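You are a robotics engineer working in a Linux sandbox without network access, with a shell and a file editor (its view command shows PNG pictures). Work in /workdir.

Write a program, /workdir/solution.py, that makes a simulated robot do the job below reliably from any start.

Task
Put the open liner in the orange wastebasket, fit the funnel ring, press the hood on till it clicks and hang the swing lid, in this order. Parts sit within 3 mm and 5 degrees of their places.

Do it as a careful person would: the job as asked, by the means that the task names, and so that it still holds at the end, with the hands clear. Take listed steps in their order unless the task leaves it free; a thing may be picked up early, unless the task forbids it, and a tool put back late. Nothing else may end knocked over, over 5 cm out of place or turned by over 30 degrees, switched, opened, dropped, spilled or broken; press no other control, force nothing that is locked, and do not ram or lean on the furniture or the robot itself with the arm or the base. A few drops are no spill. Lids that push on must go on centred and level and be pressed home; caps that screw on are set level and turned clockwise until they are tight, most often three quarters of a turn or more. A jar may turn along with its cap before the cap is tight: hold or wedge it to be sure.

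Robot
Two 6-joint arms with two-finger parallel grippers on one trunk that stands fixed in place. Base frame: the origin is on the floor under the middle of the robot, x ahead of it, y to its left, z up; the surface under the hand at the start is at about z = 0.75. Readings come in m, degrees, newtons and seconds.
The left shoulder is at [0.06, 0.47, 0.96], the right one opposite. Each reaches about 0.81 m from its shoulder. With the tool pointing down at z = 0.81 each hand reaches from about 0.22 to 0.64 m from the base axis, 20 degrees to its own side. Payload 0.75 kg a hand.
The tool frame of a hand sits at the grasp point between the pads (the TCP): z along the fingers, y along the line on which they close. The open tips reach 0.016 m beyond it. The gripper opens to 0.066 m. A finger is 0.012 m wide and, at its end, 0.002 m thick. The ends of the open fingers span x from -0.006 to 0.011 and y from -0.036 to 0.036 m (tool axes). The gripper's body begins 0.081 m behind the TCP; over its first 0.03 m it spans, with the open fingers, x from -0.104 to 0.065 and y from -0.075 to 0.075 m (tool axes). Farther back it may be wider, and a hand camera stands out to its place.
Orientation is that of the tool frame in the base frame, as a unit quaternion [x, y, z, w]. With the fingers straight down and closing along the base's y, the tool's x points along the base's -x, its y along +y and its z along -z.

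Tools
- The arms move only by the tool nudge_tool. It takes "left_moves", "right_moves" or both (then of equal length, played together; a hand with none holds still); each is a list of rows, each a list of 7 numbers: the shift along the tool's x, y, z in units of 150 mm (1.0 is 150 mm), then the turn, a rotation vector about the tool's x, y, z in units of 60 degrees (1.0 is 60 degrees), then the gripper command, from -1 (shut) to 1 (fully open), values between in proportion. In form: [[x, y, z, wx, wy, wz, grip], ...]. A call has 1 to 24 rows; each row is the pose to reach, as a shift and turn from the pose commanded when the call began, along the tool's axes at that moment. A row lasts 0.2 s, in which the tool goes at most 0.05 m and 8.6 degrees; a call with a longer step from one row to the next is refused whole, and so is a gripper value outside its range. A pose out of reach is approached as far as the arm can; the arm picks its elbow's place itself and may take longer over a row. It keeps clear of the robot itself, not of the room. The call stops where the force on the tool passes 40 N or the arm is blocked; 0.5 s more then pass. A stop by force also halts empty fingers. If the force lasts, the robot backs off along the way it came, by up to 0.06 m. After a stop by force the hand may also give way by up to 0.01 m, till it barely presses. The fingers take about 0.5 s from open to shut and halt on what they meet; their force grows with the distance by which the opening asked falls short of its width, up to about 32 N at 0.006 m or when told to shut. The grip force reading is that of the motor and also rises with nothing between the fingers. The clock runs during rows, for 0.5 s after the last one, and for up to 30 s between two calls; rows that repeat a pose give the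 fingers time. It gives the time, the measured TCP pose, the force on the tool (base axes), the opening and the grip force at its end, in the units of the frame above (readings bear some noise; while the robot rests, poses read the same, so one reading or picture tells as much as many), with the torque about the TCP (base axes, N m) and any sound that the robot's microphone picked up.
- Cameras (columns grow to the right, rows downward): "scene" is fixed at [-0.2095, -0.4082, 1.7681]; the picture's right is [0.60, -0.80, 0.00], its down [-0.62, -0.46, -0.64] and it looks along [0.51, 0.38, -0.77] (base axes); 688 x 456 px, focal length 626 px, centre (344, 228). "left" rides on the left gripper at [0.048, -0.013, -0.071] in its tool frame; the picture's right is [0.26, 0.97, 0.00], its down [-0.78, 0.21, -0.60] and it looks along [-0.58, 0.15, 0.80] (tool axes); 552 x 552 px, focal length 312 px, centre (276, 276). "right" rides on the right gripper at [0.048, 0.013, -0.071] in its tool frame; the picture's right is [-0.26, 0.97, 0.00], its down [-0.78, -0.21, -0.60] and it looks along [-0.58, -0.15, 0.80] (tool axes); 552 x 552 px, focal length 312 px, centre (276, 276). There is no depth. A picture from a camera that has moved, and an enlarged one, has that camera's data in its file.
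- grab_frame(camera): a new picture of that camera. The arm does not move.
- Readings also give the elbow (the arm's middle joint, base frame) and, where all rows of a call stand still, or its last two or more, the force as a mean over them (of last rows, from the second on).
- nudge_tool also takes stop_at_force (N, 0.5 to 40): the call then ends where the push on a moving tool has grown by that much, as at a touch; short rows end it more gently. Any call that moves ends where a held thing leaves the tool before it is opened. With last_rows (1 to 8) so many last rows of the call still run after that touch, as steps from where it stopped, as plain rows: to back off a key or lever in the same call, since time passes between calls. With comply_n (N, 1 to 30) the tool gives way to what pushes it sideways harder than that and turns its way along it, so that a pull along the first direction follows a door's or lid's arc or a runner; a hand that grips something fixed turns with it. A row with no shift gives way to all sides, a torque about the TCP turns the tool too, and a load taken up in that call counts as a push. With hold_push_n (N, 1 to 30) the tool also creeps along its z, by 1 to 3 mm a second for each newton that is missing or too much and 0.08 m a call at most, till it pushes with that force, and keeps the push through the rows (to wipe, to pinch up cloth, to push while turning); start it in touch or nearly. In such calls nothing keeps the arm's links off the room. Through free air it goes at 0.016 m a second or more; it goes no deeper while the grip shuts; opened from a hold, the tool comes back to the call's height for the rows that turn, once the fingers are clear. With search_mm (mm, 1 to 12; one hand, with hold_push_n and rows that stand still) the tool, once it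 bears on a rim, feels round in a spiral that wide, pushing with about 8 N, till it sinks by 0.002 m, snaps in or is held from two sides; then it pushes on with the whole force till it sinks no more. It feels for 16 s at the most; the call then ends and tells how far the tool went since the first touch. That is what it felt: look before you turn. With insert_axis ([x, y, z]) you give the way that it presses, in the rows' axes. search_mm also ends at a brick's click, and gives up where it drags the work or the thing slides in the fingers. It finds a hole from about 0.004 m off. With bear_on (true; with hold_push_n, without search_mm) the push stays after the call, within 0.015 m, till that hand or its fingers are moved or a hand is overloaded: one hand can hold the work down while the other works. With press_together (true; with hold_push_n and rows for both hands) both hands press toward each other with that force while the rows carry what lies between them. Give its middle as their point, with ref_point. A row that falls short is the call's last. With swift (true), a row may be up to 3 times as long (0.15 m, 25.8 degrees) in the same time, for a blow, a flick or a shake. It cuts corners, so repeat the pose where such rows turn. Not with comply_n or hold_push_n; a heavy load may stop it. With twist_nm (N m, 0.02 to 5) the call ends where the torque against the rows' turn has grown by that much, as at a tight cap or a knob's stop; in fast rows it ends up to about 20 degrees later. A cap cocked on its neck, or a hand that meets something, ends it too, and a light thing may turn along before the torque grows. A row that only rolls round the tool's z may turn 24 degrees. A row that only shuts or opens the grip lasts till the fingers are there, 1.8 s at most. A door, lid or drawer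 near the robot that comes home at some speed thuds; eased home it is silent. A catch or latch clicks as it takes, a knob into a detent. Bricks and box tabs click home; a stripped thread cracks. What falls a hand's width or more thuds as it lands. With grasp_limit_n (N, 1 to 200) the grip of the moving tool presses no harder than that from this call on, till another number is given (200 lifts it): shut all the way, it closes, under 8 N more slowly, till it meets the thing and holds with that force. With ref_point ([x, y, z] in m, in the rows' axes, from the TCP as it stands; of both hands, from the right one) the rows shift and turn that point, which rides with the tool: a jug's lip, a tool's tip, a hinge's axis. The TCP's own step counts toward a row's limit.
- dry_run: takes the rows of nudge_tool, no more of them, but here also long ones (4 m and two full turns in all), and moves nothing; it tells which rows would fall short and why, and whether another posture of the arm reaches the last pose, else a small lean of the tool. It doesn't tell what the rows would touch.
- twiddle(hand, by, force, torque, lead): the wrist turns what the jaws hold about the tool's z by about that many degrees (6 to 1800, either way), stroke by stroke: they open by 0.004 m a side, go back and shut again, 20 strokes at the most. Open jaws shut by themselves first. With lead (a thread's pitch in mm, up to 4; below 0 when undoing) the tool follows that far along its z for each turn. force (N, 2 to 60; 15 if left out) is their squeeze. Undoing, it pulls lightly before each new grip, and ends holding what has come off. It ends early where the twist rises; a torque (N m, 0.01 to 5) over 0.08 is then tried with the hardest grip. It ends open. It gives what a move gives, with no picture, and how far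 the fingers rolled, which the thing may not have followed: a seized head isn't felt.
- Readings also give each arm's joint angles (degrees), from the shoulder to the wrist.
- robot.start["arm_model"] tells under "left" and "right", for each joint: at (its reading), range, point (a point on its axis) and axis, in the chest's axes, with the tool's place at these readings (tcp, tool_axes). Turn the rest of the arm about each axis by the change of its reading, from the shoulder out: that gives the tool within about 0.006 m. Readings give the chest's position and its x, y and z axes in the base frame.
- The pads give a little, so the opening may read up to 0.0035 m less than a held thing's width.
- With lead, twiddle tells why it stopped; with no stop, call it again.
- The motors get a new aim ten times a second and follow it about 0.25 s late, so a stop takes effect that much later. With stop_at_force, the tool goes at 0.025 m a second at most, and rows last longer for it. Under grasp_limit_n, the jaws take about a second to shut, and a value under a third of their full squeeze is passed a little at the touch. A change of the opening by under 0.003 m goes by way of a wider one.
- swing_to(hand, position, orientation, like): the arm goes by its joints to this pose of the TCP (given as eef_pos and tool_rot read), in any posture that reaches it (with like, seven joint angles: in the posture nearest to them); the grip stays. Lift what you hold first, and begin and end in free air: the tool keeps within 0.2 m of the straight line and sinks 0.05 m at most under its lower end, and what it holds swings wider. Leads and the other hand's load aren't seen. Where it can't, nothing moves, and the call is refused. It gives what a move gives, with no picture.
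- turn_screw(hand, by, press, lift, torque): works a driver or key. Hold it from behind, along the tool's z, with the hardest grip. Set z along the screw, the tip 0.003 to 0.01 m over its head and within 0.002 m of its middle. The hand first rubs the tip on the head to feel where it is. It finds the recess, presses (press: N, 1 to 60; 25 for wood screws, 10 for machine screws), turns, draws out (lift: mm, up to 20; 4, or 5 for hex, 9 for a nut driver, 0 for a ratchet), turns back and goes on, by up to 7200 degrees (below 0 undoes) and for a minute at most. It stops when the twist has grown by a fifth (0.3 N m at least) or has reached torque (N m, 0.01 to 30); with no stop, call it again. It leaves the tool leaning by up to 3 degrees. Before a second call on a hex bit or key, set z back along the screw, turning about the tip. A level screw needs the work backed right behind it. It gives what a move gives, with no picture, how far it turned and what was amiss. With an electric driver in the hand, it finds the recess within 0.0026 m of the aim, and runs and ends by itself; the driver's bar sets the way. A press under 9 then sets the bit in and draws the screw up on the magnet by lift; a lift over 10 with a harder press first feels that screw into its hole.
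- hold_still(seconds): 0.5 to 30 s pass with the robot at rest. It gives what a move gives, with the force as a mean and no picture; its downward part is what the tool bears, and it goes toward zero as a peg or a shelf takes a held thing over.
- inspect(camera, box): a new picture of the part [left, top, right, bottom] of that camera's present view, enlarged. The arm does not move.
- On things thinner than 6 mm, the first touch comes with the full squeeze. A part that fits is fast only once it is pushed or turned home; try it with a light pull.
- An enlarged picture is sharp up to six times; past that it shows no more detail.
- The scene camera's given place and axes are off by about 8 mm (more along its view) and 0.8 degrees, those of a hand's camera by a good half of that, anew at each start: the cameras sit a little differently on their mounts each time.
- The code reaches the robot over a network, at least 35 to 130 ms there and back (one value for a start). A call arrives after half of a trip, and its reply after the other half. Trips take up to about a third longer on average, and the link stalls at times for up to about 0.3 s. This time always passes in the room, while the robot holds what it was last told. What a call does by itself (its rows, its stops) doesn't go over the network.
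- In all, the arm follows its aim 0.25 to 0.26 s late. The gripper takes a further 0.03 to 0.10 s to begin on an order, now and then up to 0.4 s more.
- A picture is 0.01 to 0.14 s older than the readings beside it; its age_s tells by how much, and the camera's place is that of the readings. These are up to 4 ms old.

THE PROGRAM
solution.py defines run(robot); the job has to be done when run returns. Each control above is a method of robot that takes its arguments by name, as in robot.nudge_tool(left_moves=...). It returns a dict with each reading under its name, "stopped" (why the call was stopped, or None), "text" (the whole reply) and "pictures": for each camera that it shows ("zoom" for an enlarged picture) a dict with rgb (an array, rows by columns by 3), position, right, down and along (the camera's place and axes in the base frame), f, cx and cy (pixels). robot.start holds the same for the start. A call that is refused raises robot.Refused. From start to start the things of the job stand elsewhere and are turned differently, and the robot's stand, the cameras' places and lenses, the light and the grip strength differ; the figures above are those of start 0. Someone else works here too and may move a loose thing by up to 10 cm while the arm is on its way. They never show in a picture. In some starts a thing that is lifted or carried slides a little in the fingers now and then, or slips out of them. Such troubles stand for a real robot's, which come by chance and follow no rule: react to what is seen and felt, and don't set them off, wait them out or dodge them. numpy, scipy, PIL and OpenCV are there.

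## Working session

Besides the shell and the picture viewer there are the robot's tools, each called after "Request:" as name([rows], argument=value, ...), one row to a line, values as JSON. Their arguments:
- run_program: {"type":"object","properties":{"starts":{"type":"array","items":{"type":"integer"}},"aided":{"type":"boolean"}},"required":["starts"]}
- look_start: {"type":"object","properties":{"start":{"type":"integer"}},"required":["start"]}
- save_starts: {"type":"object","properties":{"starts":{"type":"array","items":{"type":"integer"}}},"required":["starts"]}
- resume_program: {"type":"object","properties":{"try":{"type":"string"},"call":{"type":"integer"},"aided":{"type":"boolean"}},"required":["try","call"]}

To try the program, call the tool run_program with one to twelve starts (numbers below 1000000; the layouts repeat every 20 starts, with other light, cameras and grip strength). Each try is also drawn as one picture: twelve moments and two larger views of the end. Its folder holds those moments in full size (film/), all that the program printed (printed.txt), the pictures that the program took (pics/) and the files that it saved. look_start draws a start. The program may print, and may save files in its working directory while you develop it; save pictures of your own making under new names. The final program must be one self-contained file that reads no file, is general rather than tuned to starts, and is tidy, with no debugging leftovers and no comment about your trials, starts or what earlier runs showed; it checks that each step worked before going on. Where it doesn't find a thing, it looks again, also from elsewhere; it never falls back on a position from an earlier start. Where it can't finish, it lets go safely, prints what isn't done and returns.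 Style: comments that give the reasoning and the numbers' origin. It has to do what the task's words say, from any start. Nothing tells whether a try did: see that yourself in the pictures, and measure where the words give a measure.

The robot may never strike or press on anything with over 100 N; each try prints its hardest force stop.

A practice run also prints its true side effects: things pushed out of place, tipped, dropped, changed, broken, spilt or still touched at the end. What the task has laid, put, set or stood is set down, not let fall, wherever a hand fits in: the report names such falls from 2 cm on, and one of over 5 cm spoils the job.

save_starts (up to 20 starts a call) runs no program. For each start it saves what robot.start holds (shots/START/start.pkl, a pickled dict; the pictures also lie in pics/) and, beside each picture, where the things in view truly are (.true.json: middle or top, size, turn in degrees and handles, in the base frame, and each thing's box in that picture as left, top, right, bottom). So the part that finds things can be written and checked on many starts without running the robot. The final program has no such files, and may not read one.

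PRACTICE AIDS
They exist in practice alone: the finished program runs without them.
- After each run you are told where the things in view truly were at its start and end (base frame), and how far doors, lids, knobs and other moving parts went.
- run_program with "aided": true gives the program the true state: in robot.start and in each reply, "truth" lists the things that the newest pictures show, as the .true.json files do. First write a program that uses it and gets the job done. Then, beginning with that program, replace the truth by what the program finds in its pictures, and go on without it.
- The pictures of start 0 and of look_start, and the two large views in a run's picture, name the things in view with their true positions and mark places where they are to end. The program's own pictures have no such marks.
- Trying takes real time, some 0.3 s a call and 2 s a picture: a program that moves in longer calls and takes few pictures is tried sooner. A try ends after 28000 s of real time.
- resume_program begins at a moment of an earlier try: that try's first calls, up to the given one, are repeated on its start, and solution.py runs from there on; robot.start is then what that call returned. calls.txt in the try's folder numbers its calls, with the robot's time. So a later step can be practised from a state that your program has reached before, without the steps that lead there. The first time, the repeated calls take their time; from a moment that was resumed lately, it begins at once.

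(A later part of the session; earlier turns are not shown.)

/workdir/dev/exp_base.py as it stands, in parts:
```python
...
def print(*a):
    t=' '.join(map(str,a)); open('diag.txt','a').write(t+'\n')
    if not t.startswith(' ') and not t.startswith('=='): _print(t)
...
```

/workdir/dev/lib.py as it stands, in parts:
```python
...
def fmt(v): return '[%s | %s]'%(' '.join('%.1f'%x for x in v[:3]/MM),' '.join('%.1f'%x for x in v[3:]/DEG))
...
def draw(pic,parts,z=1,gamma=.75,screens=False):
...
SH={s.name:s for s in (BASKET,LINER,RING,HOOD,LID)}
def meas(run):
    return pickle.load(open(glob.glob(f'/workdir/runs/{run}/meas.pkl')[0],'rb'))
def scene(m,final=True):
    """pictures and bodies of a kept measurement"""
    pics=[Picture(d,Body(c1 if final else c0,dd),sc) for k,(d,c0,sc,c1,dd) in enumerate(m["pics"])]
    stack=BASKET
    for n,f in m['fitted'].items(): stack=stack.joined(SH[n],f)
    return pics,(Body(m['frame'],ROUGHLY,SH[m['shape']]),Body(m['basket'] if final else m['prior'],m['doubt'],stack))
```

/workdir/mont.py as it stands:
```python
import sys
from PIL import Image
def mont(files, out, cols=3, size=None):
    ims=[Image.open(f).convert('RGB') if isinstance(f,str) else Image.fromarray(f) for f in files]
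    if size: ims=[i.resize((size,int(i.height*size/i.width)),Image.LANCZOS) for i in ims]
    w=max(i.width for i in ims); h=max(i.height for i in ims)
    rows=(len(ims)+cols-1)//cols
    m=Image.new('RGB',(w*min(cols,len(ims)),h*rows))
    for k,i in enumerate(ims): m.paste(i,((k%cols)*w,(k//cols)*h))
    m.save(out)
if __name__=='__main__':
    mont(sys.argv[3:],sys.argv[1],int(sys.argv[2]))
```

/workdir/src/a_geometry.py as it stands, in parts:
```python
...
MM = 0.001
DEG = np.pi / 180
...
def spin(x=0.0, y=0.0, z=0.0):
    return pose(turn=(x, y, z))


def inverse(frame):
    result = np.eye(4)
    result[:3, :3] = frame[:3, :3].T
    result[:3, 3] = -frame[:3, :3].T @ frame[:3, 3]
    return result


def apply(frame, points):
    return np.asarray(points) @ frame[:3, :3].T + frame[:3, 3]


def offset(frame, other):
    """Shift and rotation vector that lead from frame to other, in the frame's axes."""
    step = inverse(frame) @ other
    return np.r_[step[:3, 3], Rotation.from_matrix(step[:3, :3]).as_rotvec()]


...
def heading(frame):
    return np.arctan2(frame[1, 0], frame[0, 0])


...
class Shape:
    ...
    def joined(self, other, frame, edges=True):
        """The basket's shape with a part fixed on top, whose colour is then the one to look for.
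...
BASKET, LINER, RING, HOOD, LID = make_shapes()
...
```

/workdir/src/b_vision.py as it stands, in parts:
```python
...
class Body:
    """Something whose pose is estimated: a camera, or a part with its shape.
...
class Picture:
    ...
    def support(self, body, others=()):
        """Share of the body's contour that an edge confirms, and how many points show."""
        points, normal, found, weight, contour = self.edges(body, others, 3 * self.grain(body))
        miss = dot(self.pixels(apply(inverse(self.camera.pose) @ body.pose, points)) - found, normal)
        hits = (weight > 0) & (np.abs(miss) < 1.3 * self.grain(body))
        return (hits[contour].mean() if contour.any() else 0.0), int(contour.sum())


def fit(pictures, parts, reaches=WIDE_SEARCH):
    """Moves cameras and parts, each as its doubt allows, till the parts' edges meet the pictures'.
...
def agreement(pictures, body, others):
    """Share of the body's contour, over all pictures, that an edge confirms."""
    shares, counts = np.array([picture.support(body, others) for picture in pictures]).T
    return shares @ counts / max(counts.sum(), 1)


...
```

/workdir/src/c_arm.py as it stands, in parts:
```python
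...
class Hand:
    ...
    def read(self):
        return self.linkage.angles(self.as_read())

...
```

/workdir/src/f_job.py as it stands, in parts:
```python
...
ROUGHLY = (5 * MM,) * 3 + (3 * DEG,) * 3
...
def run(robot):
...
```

```bash
cd /workdir/dev && cat > t_skew.py <<'E'
from lib import *
from multiprocessing import Pool
def stack_of(m):
    st=BASKET
    for n,f in m['fitted'].items(): st=st.joined(SH[n],f,n!='liner')
    return st
def run_fit(m,skew):
    pics,_=scene(m,False); sh=SH[m['shape']]; st=stack_of(m); read=pics[-1].camera.pose; pics[-1].camera.pose=read@skew
    cams=[p.camera.pose for p in pics]; fits=[]; w=pics[:-1]
    for s in m['starts']:
        for p,c in zip(pics,cams): p.camera.pose=c
        b=part,stack=Body(s,ROUGHLY,sh),Body(m['prior'],m['doubt'],st); fit(pics,b)
        fits.append((agreement(w,part,b),agreement(w,stack,b),part.pose,stack.pose,inverse(read)@pics[-1].camera.pose,pics[-1].support(part,b)[0]))
        if any(f[0]>(0.76 if len(fits)<3 else 0.66) and f[1]>.55 for f in fits): break
    return len(fits),max(fits,key=lambda f:f[0]+f[1])
TN={'funnel ring':'funnel ring','hood':'basket hood','swing lid':'swing lid'}
def err(m,f):
    T={t['name']:t for t in m['truth'] or []}; t=T.get(TN[m['shape']]); b=T.get('orange wastebasket')
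    if not(t and b): return np.zeros(3)
    d=spin(z=-b['yaw']*DEG)[:3,:3]@(np.array(t['centre'])-b['centre'])+(0,0,.075)
    if np.cos(heading(f[3])-b['yaw']*DEG)<0: d[:2]*=-1
    return (apply(inverse(f[3])@f[2],(0,0,SH[m['shape']].size[2]/2))-d)/MM
def one(run):
    out=[]; last=None
    for k,m in enumerate(meas(run)):
        if not m['held'] or m['shape']=='liner': last=None; continue
        if last is None or last[0]!=m['shape']: last=(m['shape'],inverse(m['pics'][-1][1])@m['pics'][-1][3]); continue
        n0,a=run_fit(m,np.eye(4)); n1,b=run_fit(m,last[1]); last=(m['shape'],b[4])
        out.append('%s %2d %-5s | n%2d %.2f %.2f %.2f %s | n%2d %.2f %.2f %.2f %s'%(run[-3:],k,m['shape'][-4:],n0,a[0],a[1],a[5],err(m,a).round(1),n1,b[0],b[1],b[5],err(m,b).round(1)))
    return '\n'.join(out)
if __name__=='__main__':
    with Pool(2) as p:
        for l in p.imap(one,sys.argv[1:]): print(l)
E
time python3 t_skew.py 035_start126 035_start133 035_start137 035_start145 033_start128 033_start130 033_start131
```

```text
126  6 ring  | n 2 0.86 0.83 0.42 [3.2 1.  3.3] | n 2 0.87 0.82 0.40 [3.3 1.1 3.5]
126  7 ring  | n 1 0.86 0.82 0.79 [2.3 1.2 2.4] | n 1 0.86 0.87 0.69 [2.7 1.1 2.9]
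126 10 hood  | n11 0.61 0.55 0.37 [-0.3  3.2 -9.1] | n11 0.58 0.56 0.15 [  3.9   2.7 -18.5]
126 13 hood  | n 3 0.73 0.82 0.91 [3.3 0.4 0.6] | n 3 0.73 0.82 0.80 [3.3 0.4 0.5]
126 14 hood  | n 3 0.74 0.81 0.80 [4.1 0.9 1. ] | n 3 0.74 0.83 0.84 [4.3 1.  1.1]
126 15 hood  | n 2 0.81 0.64 0.67 [ 3.5 -1.9  1.2] | n 2 0.83 0.70 0.85 [ 1.2 -1.9  0.1]
126 18  lid  | n 1 0.85 0.78 0.72 [-1.1 -0.8 -1.2] | n 1 0.84 0.78 0.95 [-1.1 -0.8 -1.2]
126 19  lid  | n 1 0.77 0.83 0.91 [-0.   0.6 -2. ] | n 1 0.77 0.82 0.91 [-0.   0.5 -2.1]
133  6 ring  | n 1 0.87 0.79 0.46 [-1.   1.1  0.6] | n 1 0.88 0.78 0.98 [-0.6  0.6  0.1]
133  7 ring  | n 1 0.89 0.79 0.86 [-0.2 -0.1 -0.6] | n 1 0.89 0.79 0.94 [-0.1 -0.1 -0.7]
133 11 hood  | n 3 0.74 0.80 0.69 [-0.6  1.8  1.6] | n 3 0.72 0.81 0.82 [-0.5  0.8  0.9]
133 12 hood  | n 3 0.71 0.73 0.69 [0.7 0.2 1.3] | n 3 0.72 0.73 0.68 [0.5 0.6 1.6]
133 15  lid  | n 1 0.86 0.78 0.90 [ 0.3  0.2 -1.7] | n 1 0.86 0.78 0.93 [ 0.3  0.2 -1.7]
133 16  lid  | n 3 0.74 0.75 0.76 [ 0.3 -0.  -1.1] | n 1 0.80 0.75 0.91 [-0.1 -0.1 -1.1]
137  6 ring  | n 1 0.94 0.87 0.86 [-0.7  0.7  0.2] | n 1 0.94 0.86 0.86 [-0.6  0.7  0.2]
137  7 ring  | n 1 0.95 0.88 0.93 [-0.6  0.9  0.5] | n 1 0.95 0.89 0.91 [-0.6  0.9  0.6]
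137 11 hood  | n 1 0.77 0.75 0.85 [-0.5 -0.8  1.3] | n 1 0.77 0.75 0.85 [-0.4 -0.8  1.3]
137 12 hood  | n 3 0.77 0.83 0.90 [-0.5 -0.3  1. ] | n 1 0.77 0.83 0.90 [-0.4 -0.3  0.9]
137 15  lid  | n 1 0.90 0.82 0.84 [ 0.4 -1.  -1.2] | n 1 0.89 0.82 0.84 [ 0.4 -1.  -1.2]
137 16  lid  | n 1 0.78 0.81 0.93 [-0.6 -0.1 -2.6] | n 1 0.78 0.81 0.92 [-0.6 -0.1 -2.6]
137 17  lid  | n 1 0.89 0.81 0.86 [ 0.1 -0.5 -1.9] | n 1 0.92 0.80 0.86 [ 0.2 -0.6 -2. ]
137 18  lid  | n 1 0.93 0.83 0.93 [-0.1 -0.6 -1.7] | n 1 0.93 0.83 0.92 [-0.  -0.6 -1.7]
137 19  lid  | n 1 0.91 0.84 0.85 [-0.4 -0.2 -1.6] | n 1 0.91 0.84 0.84 [-0.4 -0.2 -1.6]
137 20  lid  | n 1 0.87 0.81 0.92 [ 0.6 -0.5 -1.9] | n 1 0.87 0.81 0.93 [ 0.6 -0.5 -1.9]
137 21  lid  | n 1 0.93 0.83 0.87 [-0.2  0.  -1.4] | n 1 0.93 0.83 0.88 [-0.1  0.  -1.5]
137 22  lid  | n 1 0.87 0.82 0.85 [-0.3  0.2 -2.2] | n 1 0.88 0.82 0.85 [-0.3  0.2 -2.2]
137 23  lid  | n 1 0.91 0.81 0.75 [ 1.1  0.1 -1.6] | n 1 0.93 0.81 0.96 [-0.6  0.1 -1.7]
145  7 ring  | n 1 0.90 0.85 0.78 [ 0.3 -0.2  0.2] | n 1 0.90 0.85 0.78 [ 0.3 -0.2  0.2]
145  8 ring  | n 1 0.89 0.88 0.68 [0.9 0.3 0.9] | n 1 0.89 0.85 0.86 [0.5 0.6 0.7]
145 12 hood  | n 3 0.73 0.79 0.80 [ 0.7 -1.   0.9] | n 3 0.73 0.79 0.85 [ 0.7 -1.1  1. ]
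145 13 hood  | n 3 0.74 0.57 0.76 [1.4 2.  1.6] | n 3 0.65 0.68 0.83 [ 1.1  1.3 -0. ]
145 16  lid  | n 1 0.80 0.78 0.80 [-0.8 -0.6 -1.2] | n 1 0.79 0.77 0.99 [-0.7 -0.8 -1.4]
145 17  lid  | n 3 0.74 0.77 0.87 [-0.5 -0.3 -1.6] | n 3 0.74 0.77 0.98 [-0.5  0.1 -1.4]
128  8 ring  | n 1 0.93 0.95 0.70 [0.9 1.  0.3] | n 1 0.95 0.88 0.86 [-0.   0.7 -0.2]
128  9 ring  | n 1 0.95 0.87 0.87 [-0.1  0.8 -0.6] | n 1 0.95 0.87 0.87 [-0.1  0.7 -0.6]
128 13 hood  | n 1 0.81 0.85 0.77 [1.1 1.2 0.2] | n 1 0.81 0.85 0.80 [1.2 1.2 0.3]
128 14 hood  | n 1 0.81 0.69 0.94 [-0.   0.8 -0.3] | n 1 0.80 0.65 0.90 [0.1 1.6 0.6]
128 17  lid  | n 1 0.92 0.79 0.96 [ 0.   0.4 -2.1] | n 1 0.92 0.79 0.95 [ 0.1  0.3 -2.1]
128 18  lid  | n 1 0.92 0.83 0.55 [-0.3  0.5 -1.1] | n 1 0.92 0.83 0.97 [-0.4  0.4 -1.2]
130 10 ring  | n 1 0.76 0.92 0.96 [ 0.1 -1.3  0.7] | n 2 0.77 0.93 0.96 [ 0.1 -1.3  0.7]
130 11 ring  | n 1 0.77 0.89 0.98 [0.2 0.  0.2] | n 1 0.76 0.89 0.98 [ 0.2 -0.   0.2]
130 15 hood  | n 1 0.77 0.81 0.94 [ 0.7 -0.4  0.6] | n 1 0.78 0.81 0.93 [ 0.7 -0.5  0.6]
130 16 hood  | n 3 0.72 0.55 0.88 [ 0.6  1.3 -0.1] | n 3 0.72 0.55 0.87 [ 0.6  1.2 -0. ]
130 19  lid  | n 1 0.89 0.77 0.91 [-1.   0.2 -1.7] | n 1 0.89 0.77 0.91 [-1.   0.2 -1.7]
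130 20  lid  | n 1 0.93 0.80 0.97 [ 0.5  0.2 -1.1] | n 1 0.93 0.80 0.99 [ 0.4  0.3 -1.1]
131  5 ring  | n 1 0.89 0.82 0.76 [ 0.7 -0.9  0.6] | n 1 0.90 0.82 0.79 [ 0.7 -0.9  0.7]
131  6 ring  | n 1 0.90 0.83 0.78 [ 0.9 -0.6 -0.4] | n 1 0.90 0.84 0.80 [ 0.8 -0.6 -0.4]
131 10 hood  | n 3 0.69 0.80 0.88 [ 1.   0.  -0.1] | n 3 0.71 0.81 0.85 [ 0.9 -0.  -0.2]
131 11 hood  | n 1 0.77 0.79 0.86 [ 0.4 -1.8  0.7] | n 1 0.77 0.78 0.86 [ 0.7 -1.7  0.8]
131 14  lid  | n 1 0.86 0.75 0.49 [-0.3 -0.6 -1.3] | n 1 0.87 0.74 0.94 [-0.2 -0.6 -1.4]
131 15  lid  | n 1 0.79 0.77 0.35 [ 0.   0.3 -1.1] | n 1 0.82 0.77 0.86 [ 0.1  0.1 -1.3]
real	4m35.549s
user	8m54.119s
sys	0m8.582s
```

```bash
cd /workdir/dev && python3 - <<'E'
from lib import *
ims=[]
for k in (9,10,13):
    m=meas('035_start126')[k]; pics,b=scene(m,k!=10)
    if k==10: b=(Body(m['starts'][0],ROUGHLY,HOOD),b[1])
    ims+=[draw(p,b) for p in pics]
    print(fmt(offset(m['prior'],m['starts'][0])),fmt(offset(m['prior'],m['frame'])),fmt(offset(m['prior'],m['tool'])))
mont(ims,'/workdir/v/see.png',3,size=500)
E
```

```text
[1.0 1.7 193.9 | -0.1 -0.4 -0.0] [7.2 4.4 190.4 | -0.5 0.1 0.5] [-61.6 13.3 234.0 | 103.9 -104.5 38.5]
[10.2 -8.5 156.4 | 6.0 4.4 0.3] [4.7 -8.6 165.5 | 3.8 3.8 0.1] [-56.3 -5.8 224.9 | 106.1 -106.0 30.5]
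[9.5 -9.8 163.9 | 5.4 4.5 0.1] [9.3 -9.6 164.4 | 5.2 4.5 0.1] [-55.2 -2.6 212.5 | 106.8 -105.1 29.3]
```

View /workdir/v/see.png

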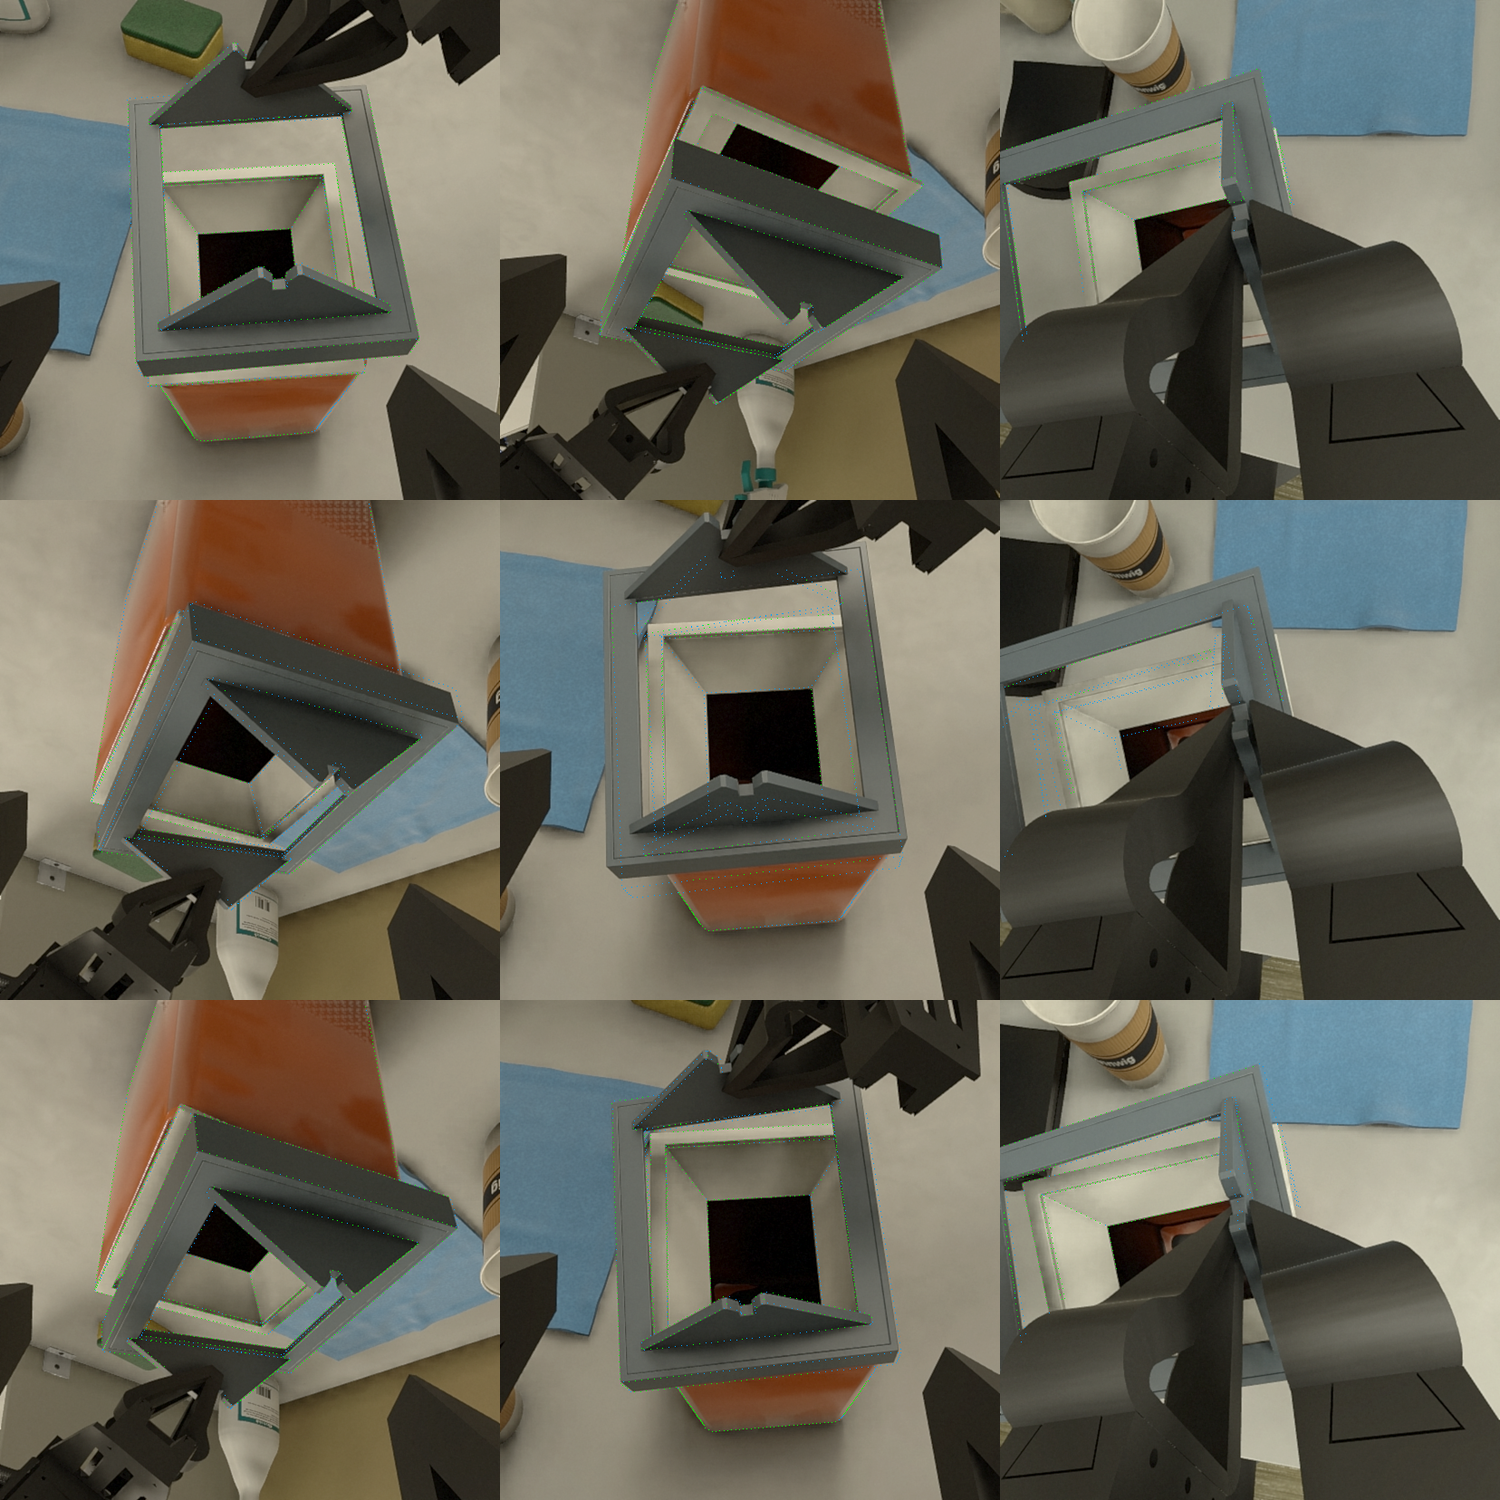

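```bash
cd /workdir/dev && python3 - <<'E'
from lib import *
log=pickle.load(open('/workdir/runs/035_start126/log.pkl','rb'))
for i in list(range(220,242))+list(range(326,340)):
    n,kw,r=log[i]
    if 'right_eef_pos' in r:
        k=[x for x in kw if 'moves' in x]
        print(i,n,k,len(kw[k[0]]) if k else '',r['time_s'],r['right_eef_pos'],r['right_joint angles'],r['right_contact_force'],r['stopped'],(np.array(kw[k[0]][-1][:3])*150).round(1) if k else '')
    else: print(i,n)
print(log[230][2]['text'][:900])
E
```

```text
220 nudge_tool ['right_moves'] 6 449.3 [0.4456, -0.2564, 0.8244] [41.9, 21.9, 0.0, 119.7, -69.2, 31.8, -66.7] [-0.4, -0.1, -6.2] None [ 26.9  -2.5 -30.4]
221 nudge_tool ['right_moves'] 10 452.0 [0.4463, -0.2538, 0.9704] [42.0, 4.6, 0.0, 110.5, -42.1, 47.3, -100.9] [2.0, 0.5, -4.3] None [  93.    -7.9 -116.3]
222 nudge_tool ['right_moves'] 14 455.4 [0.5732, -0.0512, 0.9831] [43.3, 41.0, 0.0, 51.1, -17.7, 51.4, -147.6] [-11.4, -10.6, -2.9] None [  64.6 -220.4   57.9]
223 hold_still []  456.5 [0.5739, -0.0514, 0.9831] [43.2, 41.1, 0.0, 50.9, -17.6, 51.4, -147.6] [-10.0, -8.5, -3.9] None 
224 inspect
225 nudge_tool ['left_moves'] 23 461.8 [0.5743, -0.0514, 0.9833] [43.2, 41.2, 0.0, 50.8, -17.5, 51.4, -147.7] [-7.7, -7.3, -1.9] None [ 8.7 99.3 13.1]
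226 hold_still []  462.8 [0.5744, -0.0514, 0.9833] [43.2, 41.2, 0.0, 50.8, -17.5, 51.4, -147.7] [-7.4, -6.5, -2.7] None 
227 inspect
228 grab_frame
229 nudge_tool ['right_moves'] 8 466.5 [0.5805, -0.0429, 0.9736] [43.5, 47.7, 0.0, 39.5, -16.4, 59.3, -150.7] [8.9, 8.5, 1.6] None [ 3.7 -4.9  7.6]
230 nudge_tool ['right_moves'] 8 468.7 [0.5888, -0.0383, 0.9568] [43.6, 59.0, 0.0, 19.7, -15.9, 71.2, -154.5] [9.2, 8.9, -2.9] None [ 2.  -3.  11.3]
231 nudge_tool ['right_moves'] 7 470.8 [0.5897, -0.0383, 0.9697] [43.6, 58.5, 0.0, 18.5, -16.0, 71.7, -154.2] [3.9, 4.6, 0.2] None [ 0.6  0.  -1. ]
232 nudge_tool ['right_moves'] 6 472.6 [0.5891, -0.0393, 0.9749] [43.6, 57.7, 0.0, 19.2, -16.1, 71.6, -153.9] [-9.2, -8.0, -1.1] None [-0.3  0.1 -0. ]
233 nudge_tool ['right_moves'] 7 474.6 [0.5882, -0.0388, 0.9545] [43.6, 58.8, 0.0, 20.4, -15.8, 71.0, -154.3] [-0.6, 0.4, -4.2] None [-1.   0.1  1. ]
234 hold_still []  475.6 [0.5883, -0.0387, 0.9554] [43.6, 58.7, 0.0, 20.3, -15.8, 71.1, -154.3] [-0.5, 0.0, -4.7] None 
235 inspect
236 nudge_tool ['left_moves'] 23 481.1 [0.5893, -0.0394, 0.973] [43.5, 58.8, 0.0, 17.3, -16.0, 72.7, -154.2] [-7.3, -6.2, -0.8] None [-28.3  95.7  12.6]
237 hold_still []  482.3 [0.5896, -0.0395, 0.9738] [43.5, 59.1, 0.0, 16.5, -16.0, 73.1, -154.2] [-6.9, -6.1, -1.2] None 
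238 inspect
239 grab_frame
240 nudge_tool ['right_moves'] 2 495.4 [0.5887, -0.039, 0.9728] [43.6, 59.2, 0.0, 16.4, -15.9, 73.3, -154.3] [1.6, 2.3, -1.0] None [ 5.8  0.6 -8.2]
241 nudge_tool ['right_moves'] 15 499.0 [0.4484, -0.2489, 0.9771] [42.3, 4.6, 0.0, 109.3, -41.6, 47.6, -101.9] [5.3, 6.1, -0.7] None [-165.   157.6 -111.3]
326 inspect
327 grab_frame
328 nudge_tool ['right_moves'] 10 685.5 [0.5862, -0.0393, 0.96] [43.8, 56.0, 0.0, 25.0, -16.6, 68.6, -153.1] [-4.1, -4.4, -3.5] None [ 1.  -7.1 19.2]
329 nudge_tool ['right_moves'] 7 687.5 [0.5869, -0.0388, 0.9597] [43.8, 55.8, 0.0, 25.6, -16.8, 67.9, -153.0] [12.4, 12.3, 0.3] None [ 0.8  0.2 -0.8]
330 nudge_tool ['right_moves'] 7 689.4 [0.5864, -0.0402, 0.9618] [43.8, 54.7, 0.0, 27.5, -17.1, 67.1, -152.7] [4.2, 2.9, -1.5] None [ 0.9  0.1 -1.4]
331 nudge_tool ['right_moves'] 6 691.2 [0.5872, -0.0399, 0.9611] [43.8, 56.0, 0.0, 25.0, -17.0, 68.5, -153.1] [8.2, 7.5, 0.4] None [-1.  -0.1  1.5]
332 hold_still []  692.3 [0.5875, -0.0397, 0.9613] [43.8, 56.0, 0.0, 25.0, -17.0, 68.4, -153.1] [10.8, 10.9, -0.4] None 
333 inspect
334 nudge_tool ['left_moves'] 23 697.6 [0.5875, -0.0396, 0.9616] [43.8, 55.9, 0.0, 25.1, -17.1, 68.4, -153.1] [9.2, 8.5, 1.1] None [-28.4  95.4  13.1]
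335 hold_still []  698.6 [0.5874, -0.0396, 0.9617] [43.8, 55.9, 0.0, 25.1, -17.1, 68.4, -153.1] [8.9, 7.6, -0.2] None 
336 inspect
337 grab_frame
338 nudge_tool ['right_moves'] 6 705.2 [0.5877, -0.0385, 0.9739] [43.8, 55.7, 0.0, 23.4, -16.9, 69.2, -153.2] [-8.2, -8.0, -2.1] None [ 1.2 -0.6 -0.5]
339 nudge_tool ['right_moves'] 7 707.2 [0.5871, -0.0392, 0.9661] [43.8, 56.1, 0.0, 23.9, -16.8, 69.2, -153.2] [-8.0, -8.1, -3.5] None [-0.8  0.1  0.7]
time_s: 468.7
left_eef_pos: [0.4401, 0.1352, 1.0646]
left_tool_rot: [0.462, 0.831, -0.074, 0.3]
left_contact_force: [4.8, -3.7, 1.7]
left_moment: [-0.07, 0.08, 0.07]
left_gripper_width: 0.0659
left_grasp_force: 0.0
left_joint angles: [40.9, 6.0, 0.0, 88.9, 1.5, 49.2, -17.9]
left_elbow: [0.129, 0.4099, 1.252]
right_eef_pos: [0.5888, -0.0383, 0.9568]
right_tool_rot: [0.943, 0.159, 0.29, -0.032]
right_contact_force: [9.2, 8.9, -2.9]
right_moment: [-0.14, -0.02, 0.03]
right_gripper_width: 0.0045
right_grasp_force: 32.3
right_joint angles: [43.6, 59.0, 0.0, 19.7, -15.9, 71.2, -154.5]
right_elbow: [0.268, -0.2722, 1.0639]
right joints allow a turn about the tool's z of: [330.0, -20.0]
chest position: [0.0, -0.0001, 0.96]
chest axes: [[1.0, 0.0, 0.0], [0.0, 1.0, 0.0], [0.0, 0.0, 1.0]]
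```

```bash
cd /workdir && ls && wc -l src/*.py && cat mk.sh && cat dev/sub.py
```

```text
__pycache__
dev
mk.sh
mont.py
pics
runs
shots
solution.py
src
src_old2
src_old3
src_old4
src_old5
start0
v
   245 src/a_geometry.py
   334 src/b_vision.py
   216 src/c_arm.py
   156 src/d_rig.py
   301 src/e_plan.py
   615 src/f_job.py
  1867 total
#!/bin/bash
# no argument: final file; "dev": with diagnostics; other: experiment
cd /workdir
if [ -z "$1" ]; then cat src/[a-z]_*.py | grep -v '#D$' > solution.py
else cat src/[a-z]_*.py dev/exp_base.py dev/$1.py > solution.py; fi
python3 -m py_compile solution.py
def sub(p,*pairs):
    p='/workdir/src/'+p; s=open(p).read()
    for a,b in zip(pairs[::2],pairs[1::2]):
        assert s.count(a)==1,(p,s.count(a),a)
        s=s.replace(a,b)
    open(p,'w').write(s)
def method(p,name,new):
    """replaces a def (to the next def/section of the same or lower indent)"""
    import re
    p='/workdir/src/'+p; s=open(p).read()
    m=re.search(r'^( *)def %s\(.*?(?=\n\n(?:\n|\1(?:def |# ---))|\Z)'%name,s,re.S|re.M); assert m,name
    open(p,'w').write(s[:m.start()]+new.strip('\n')+s[m.end():]+('\n' if m.end()==len(s) else ''))
```

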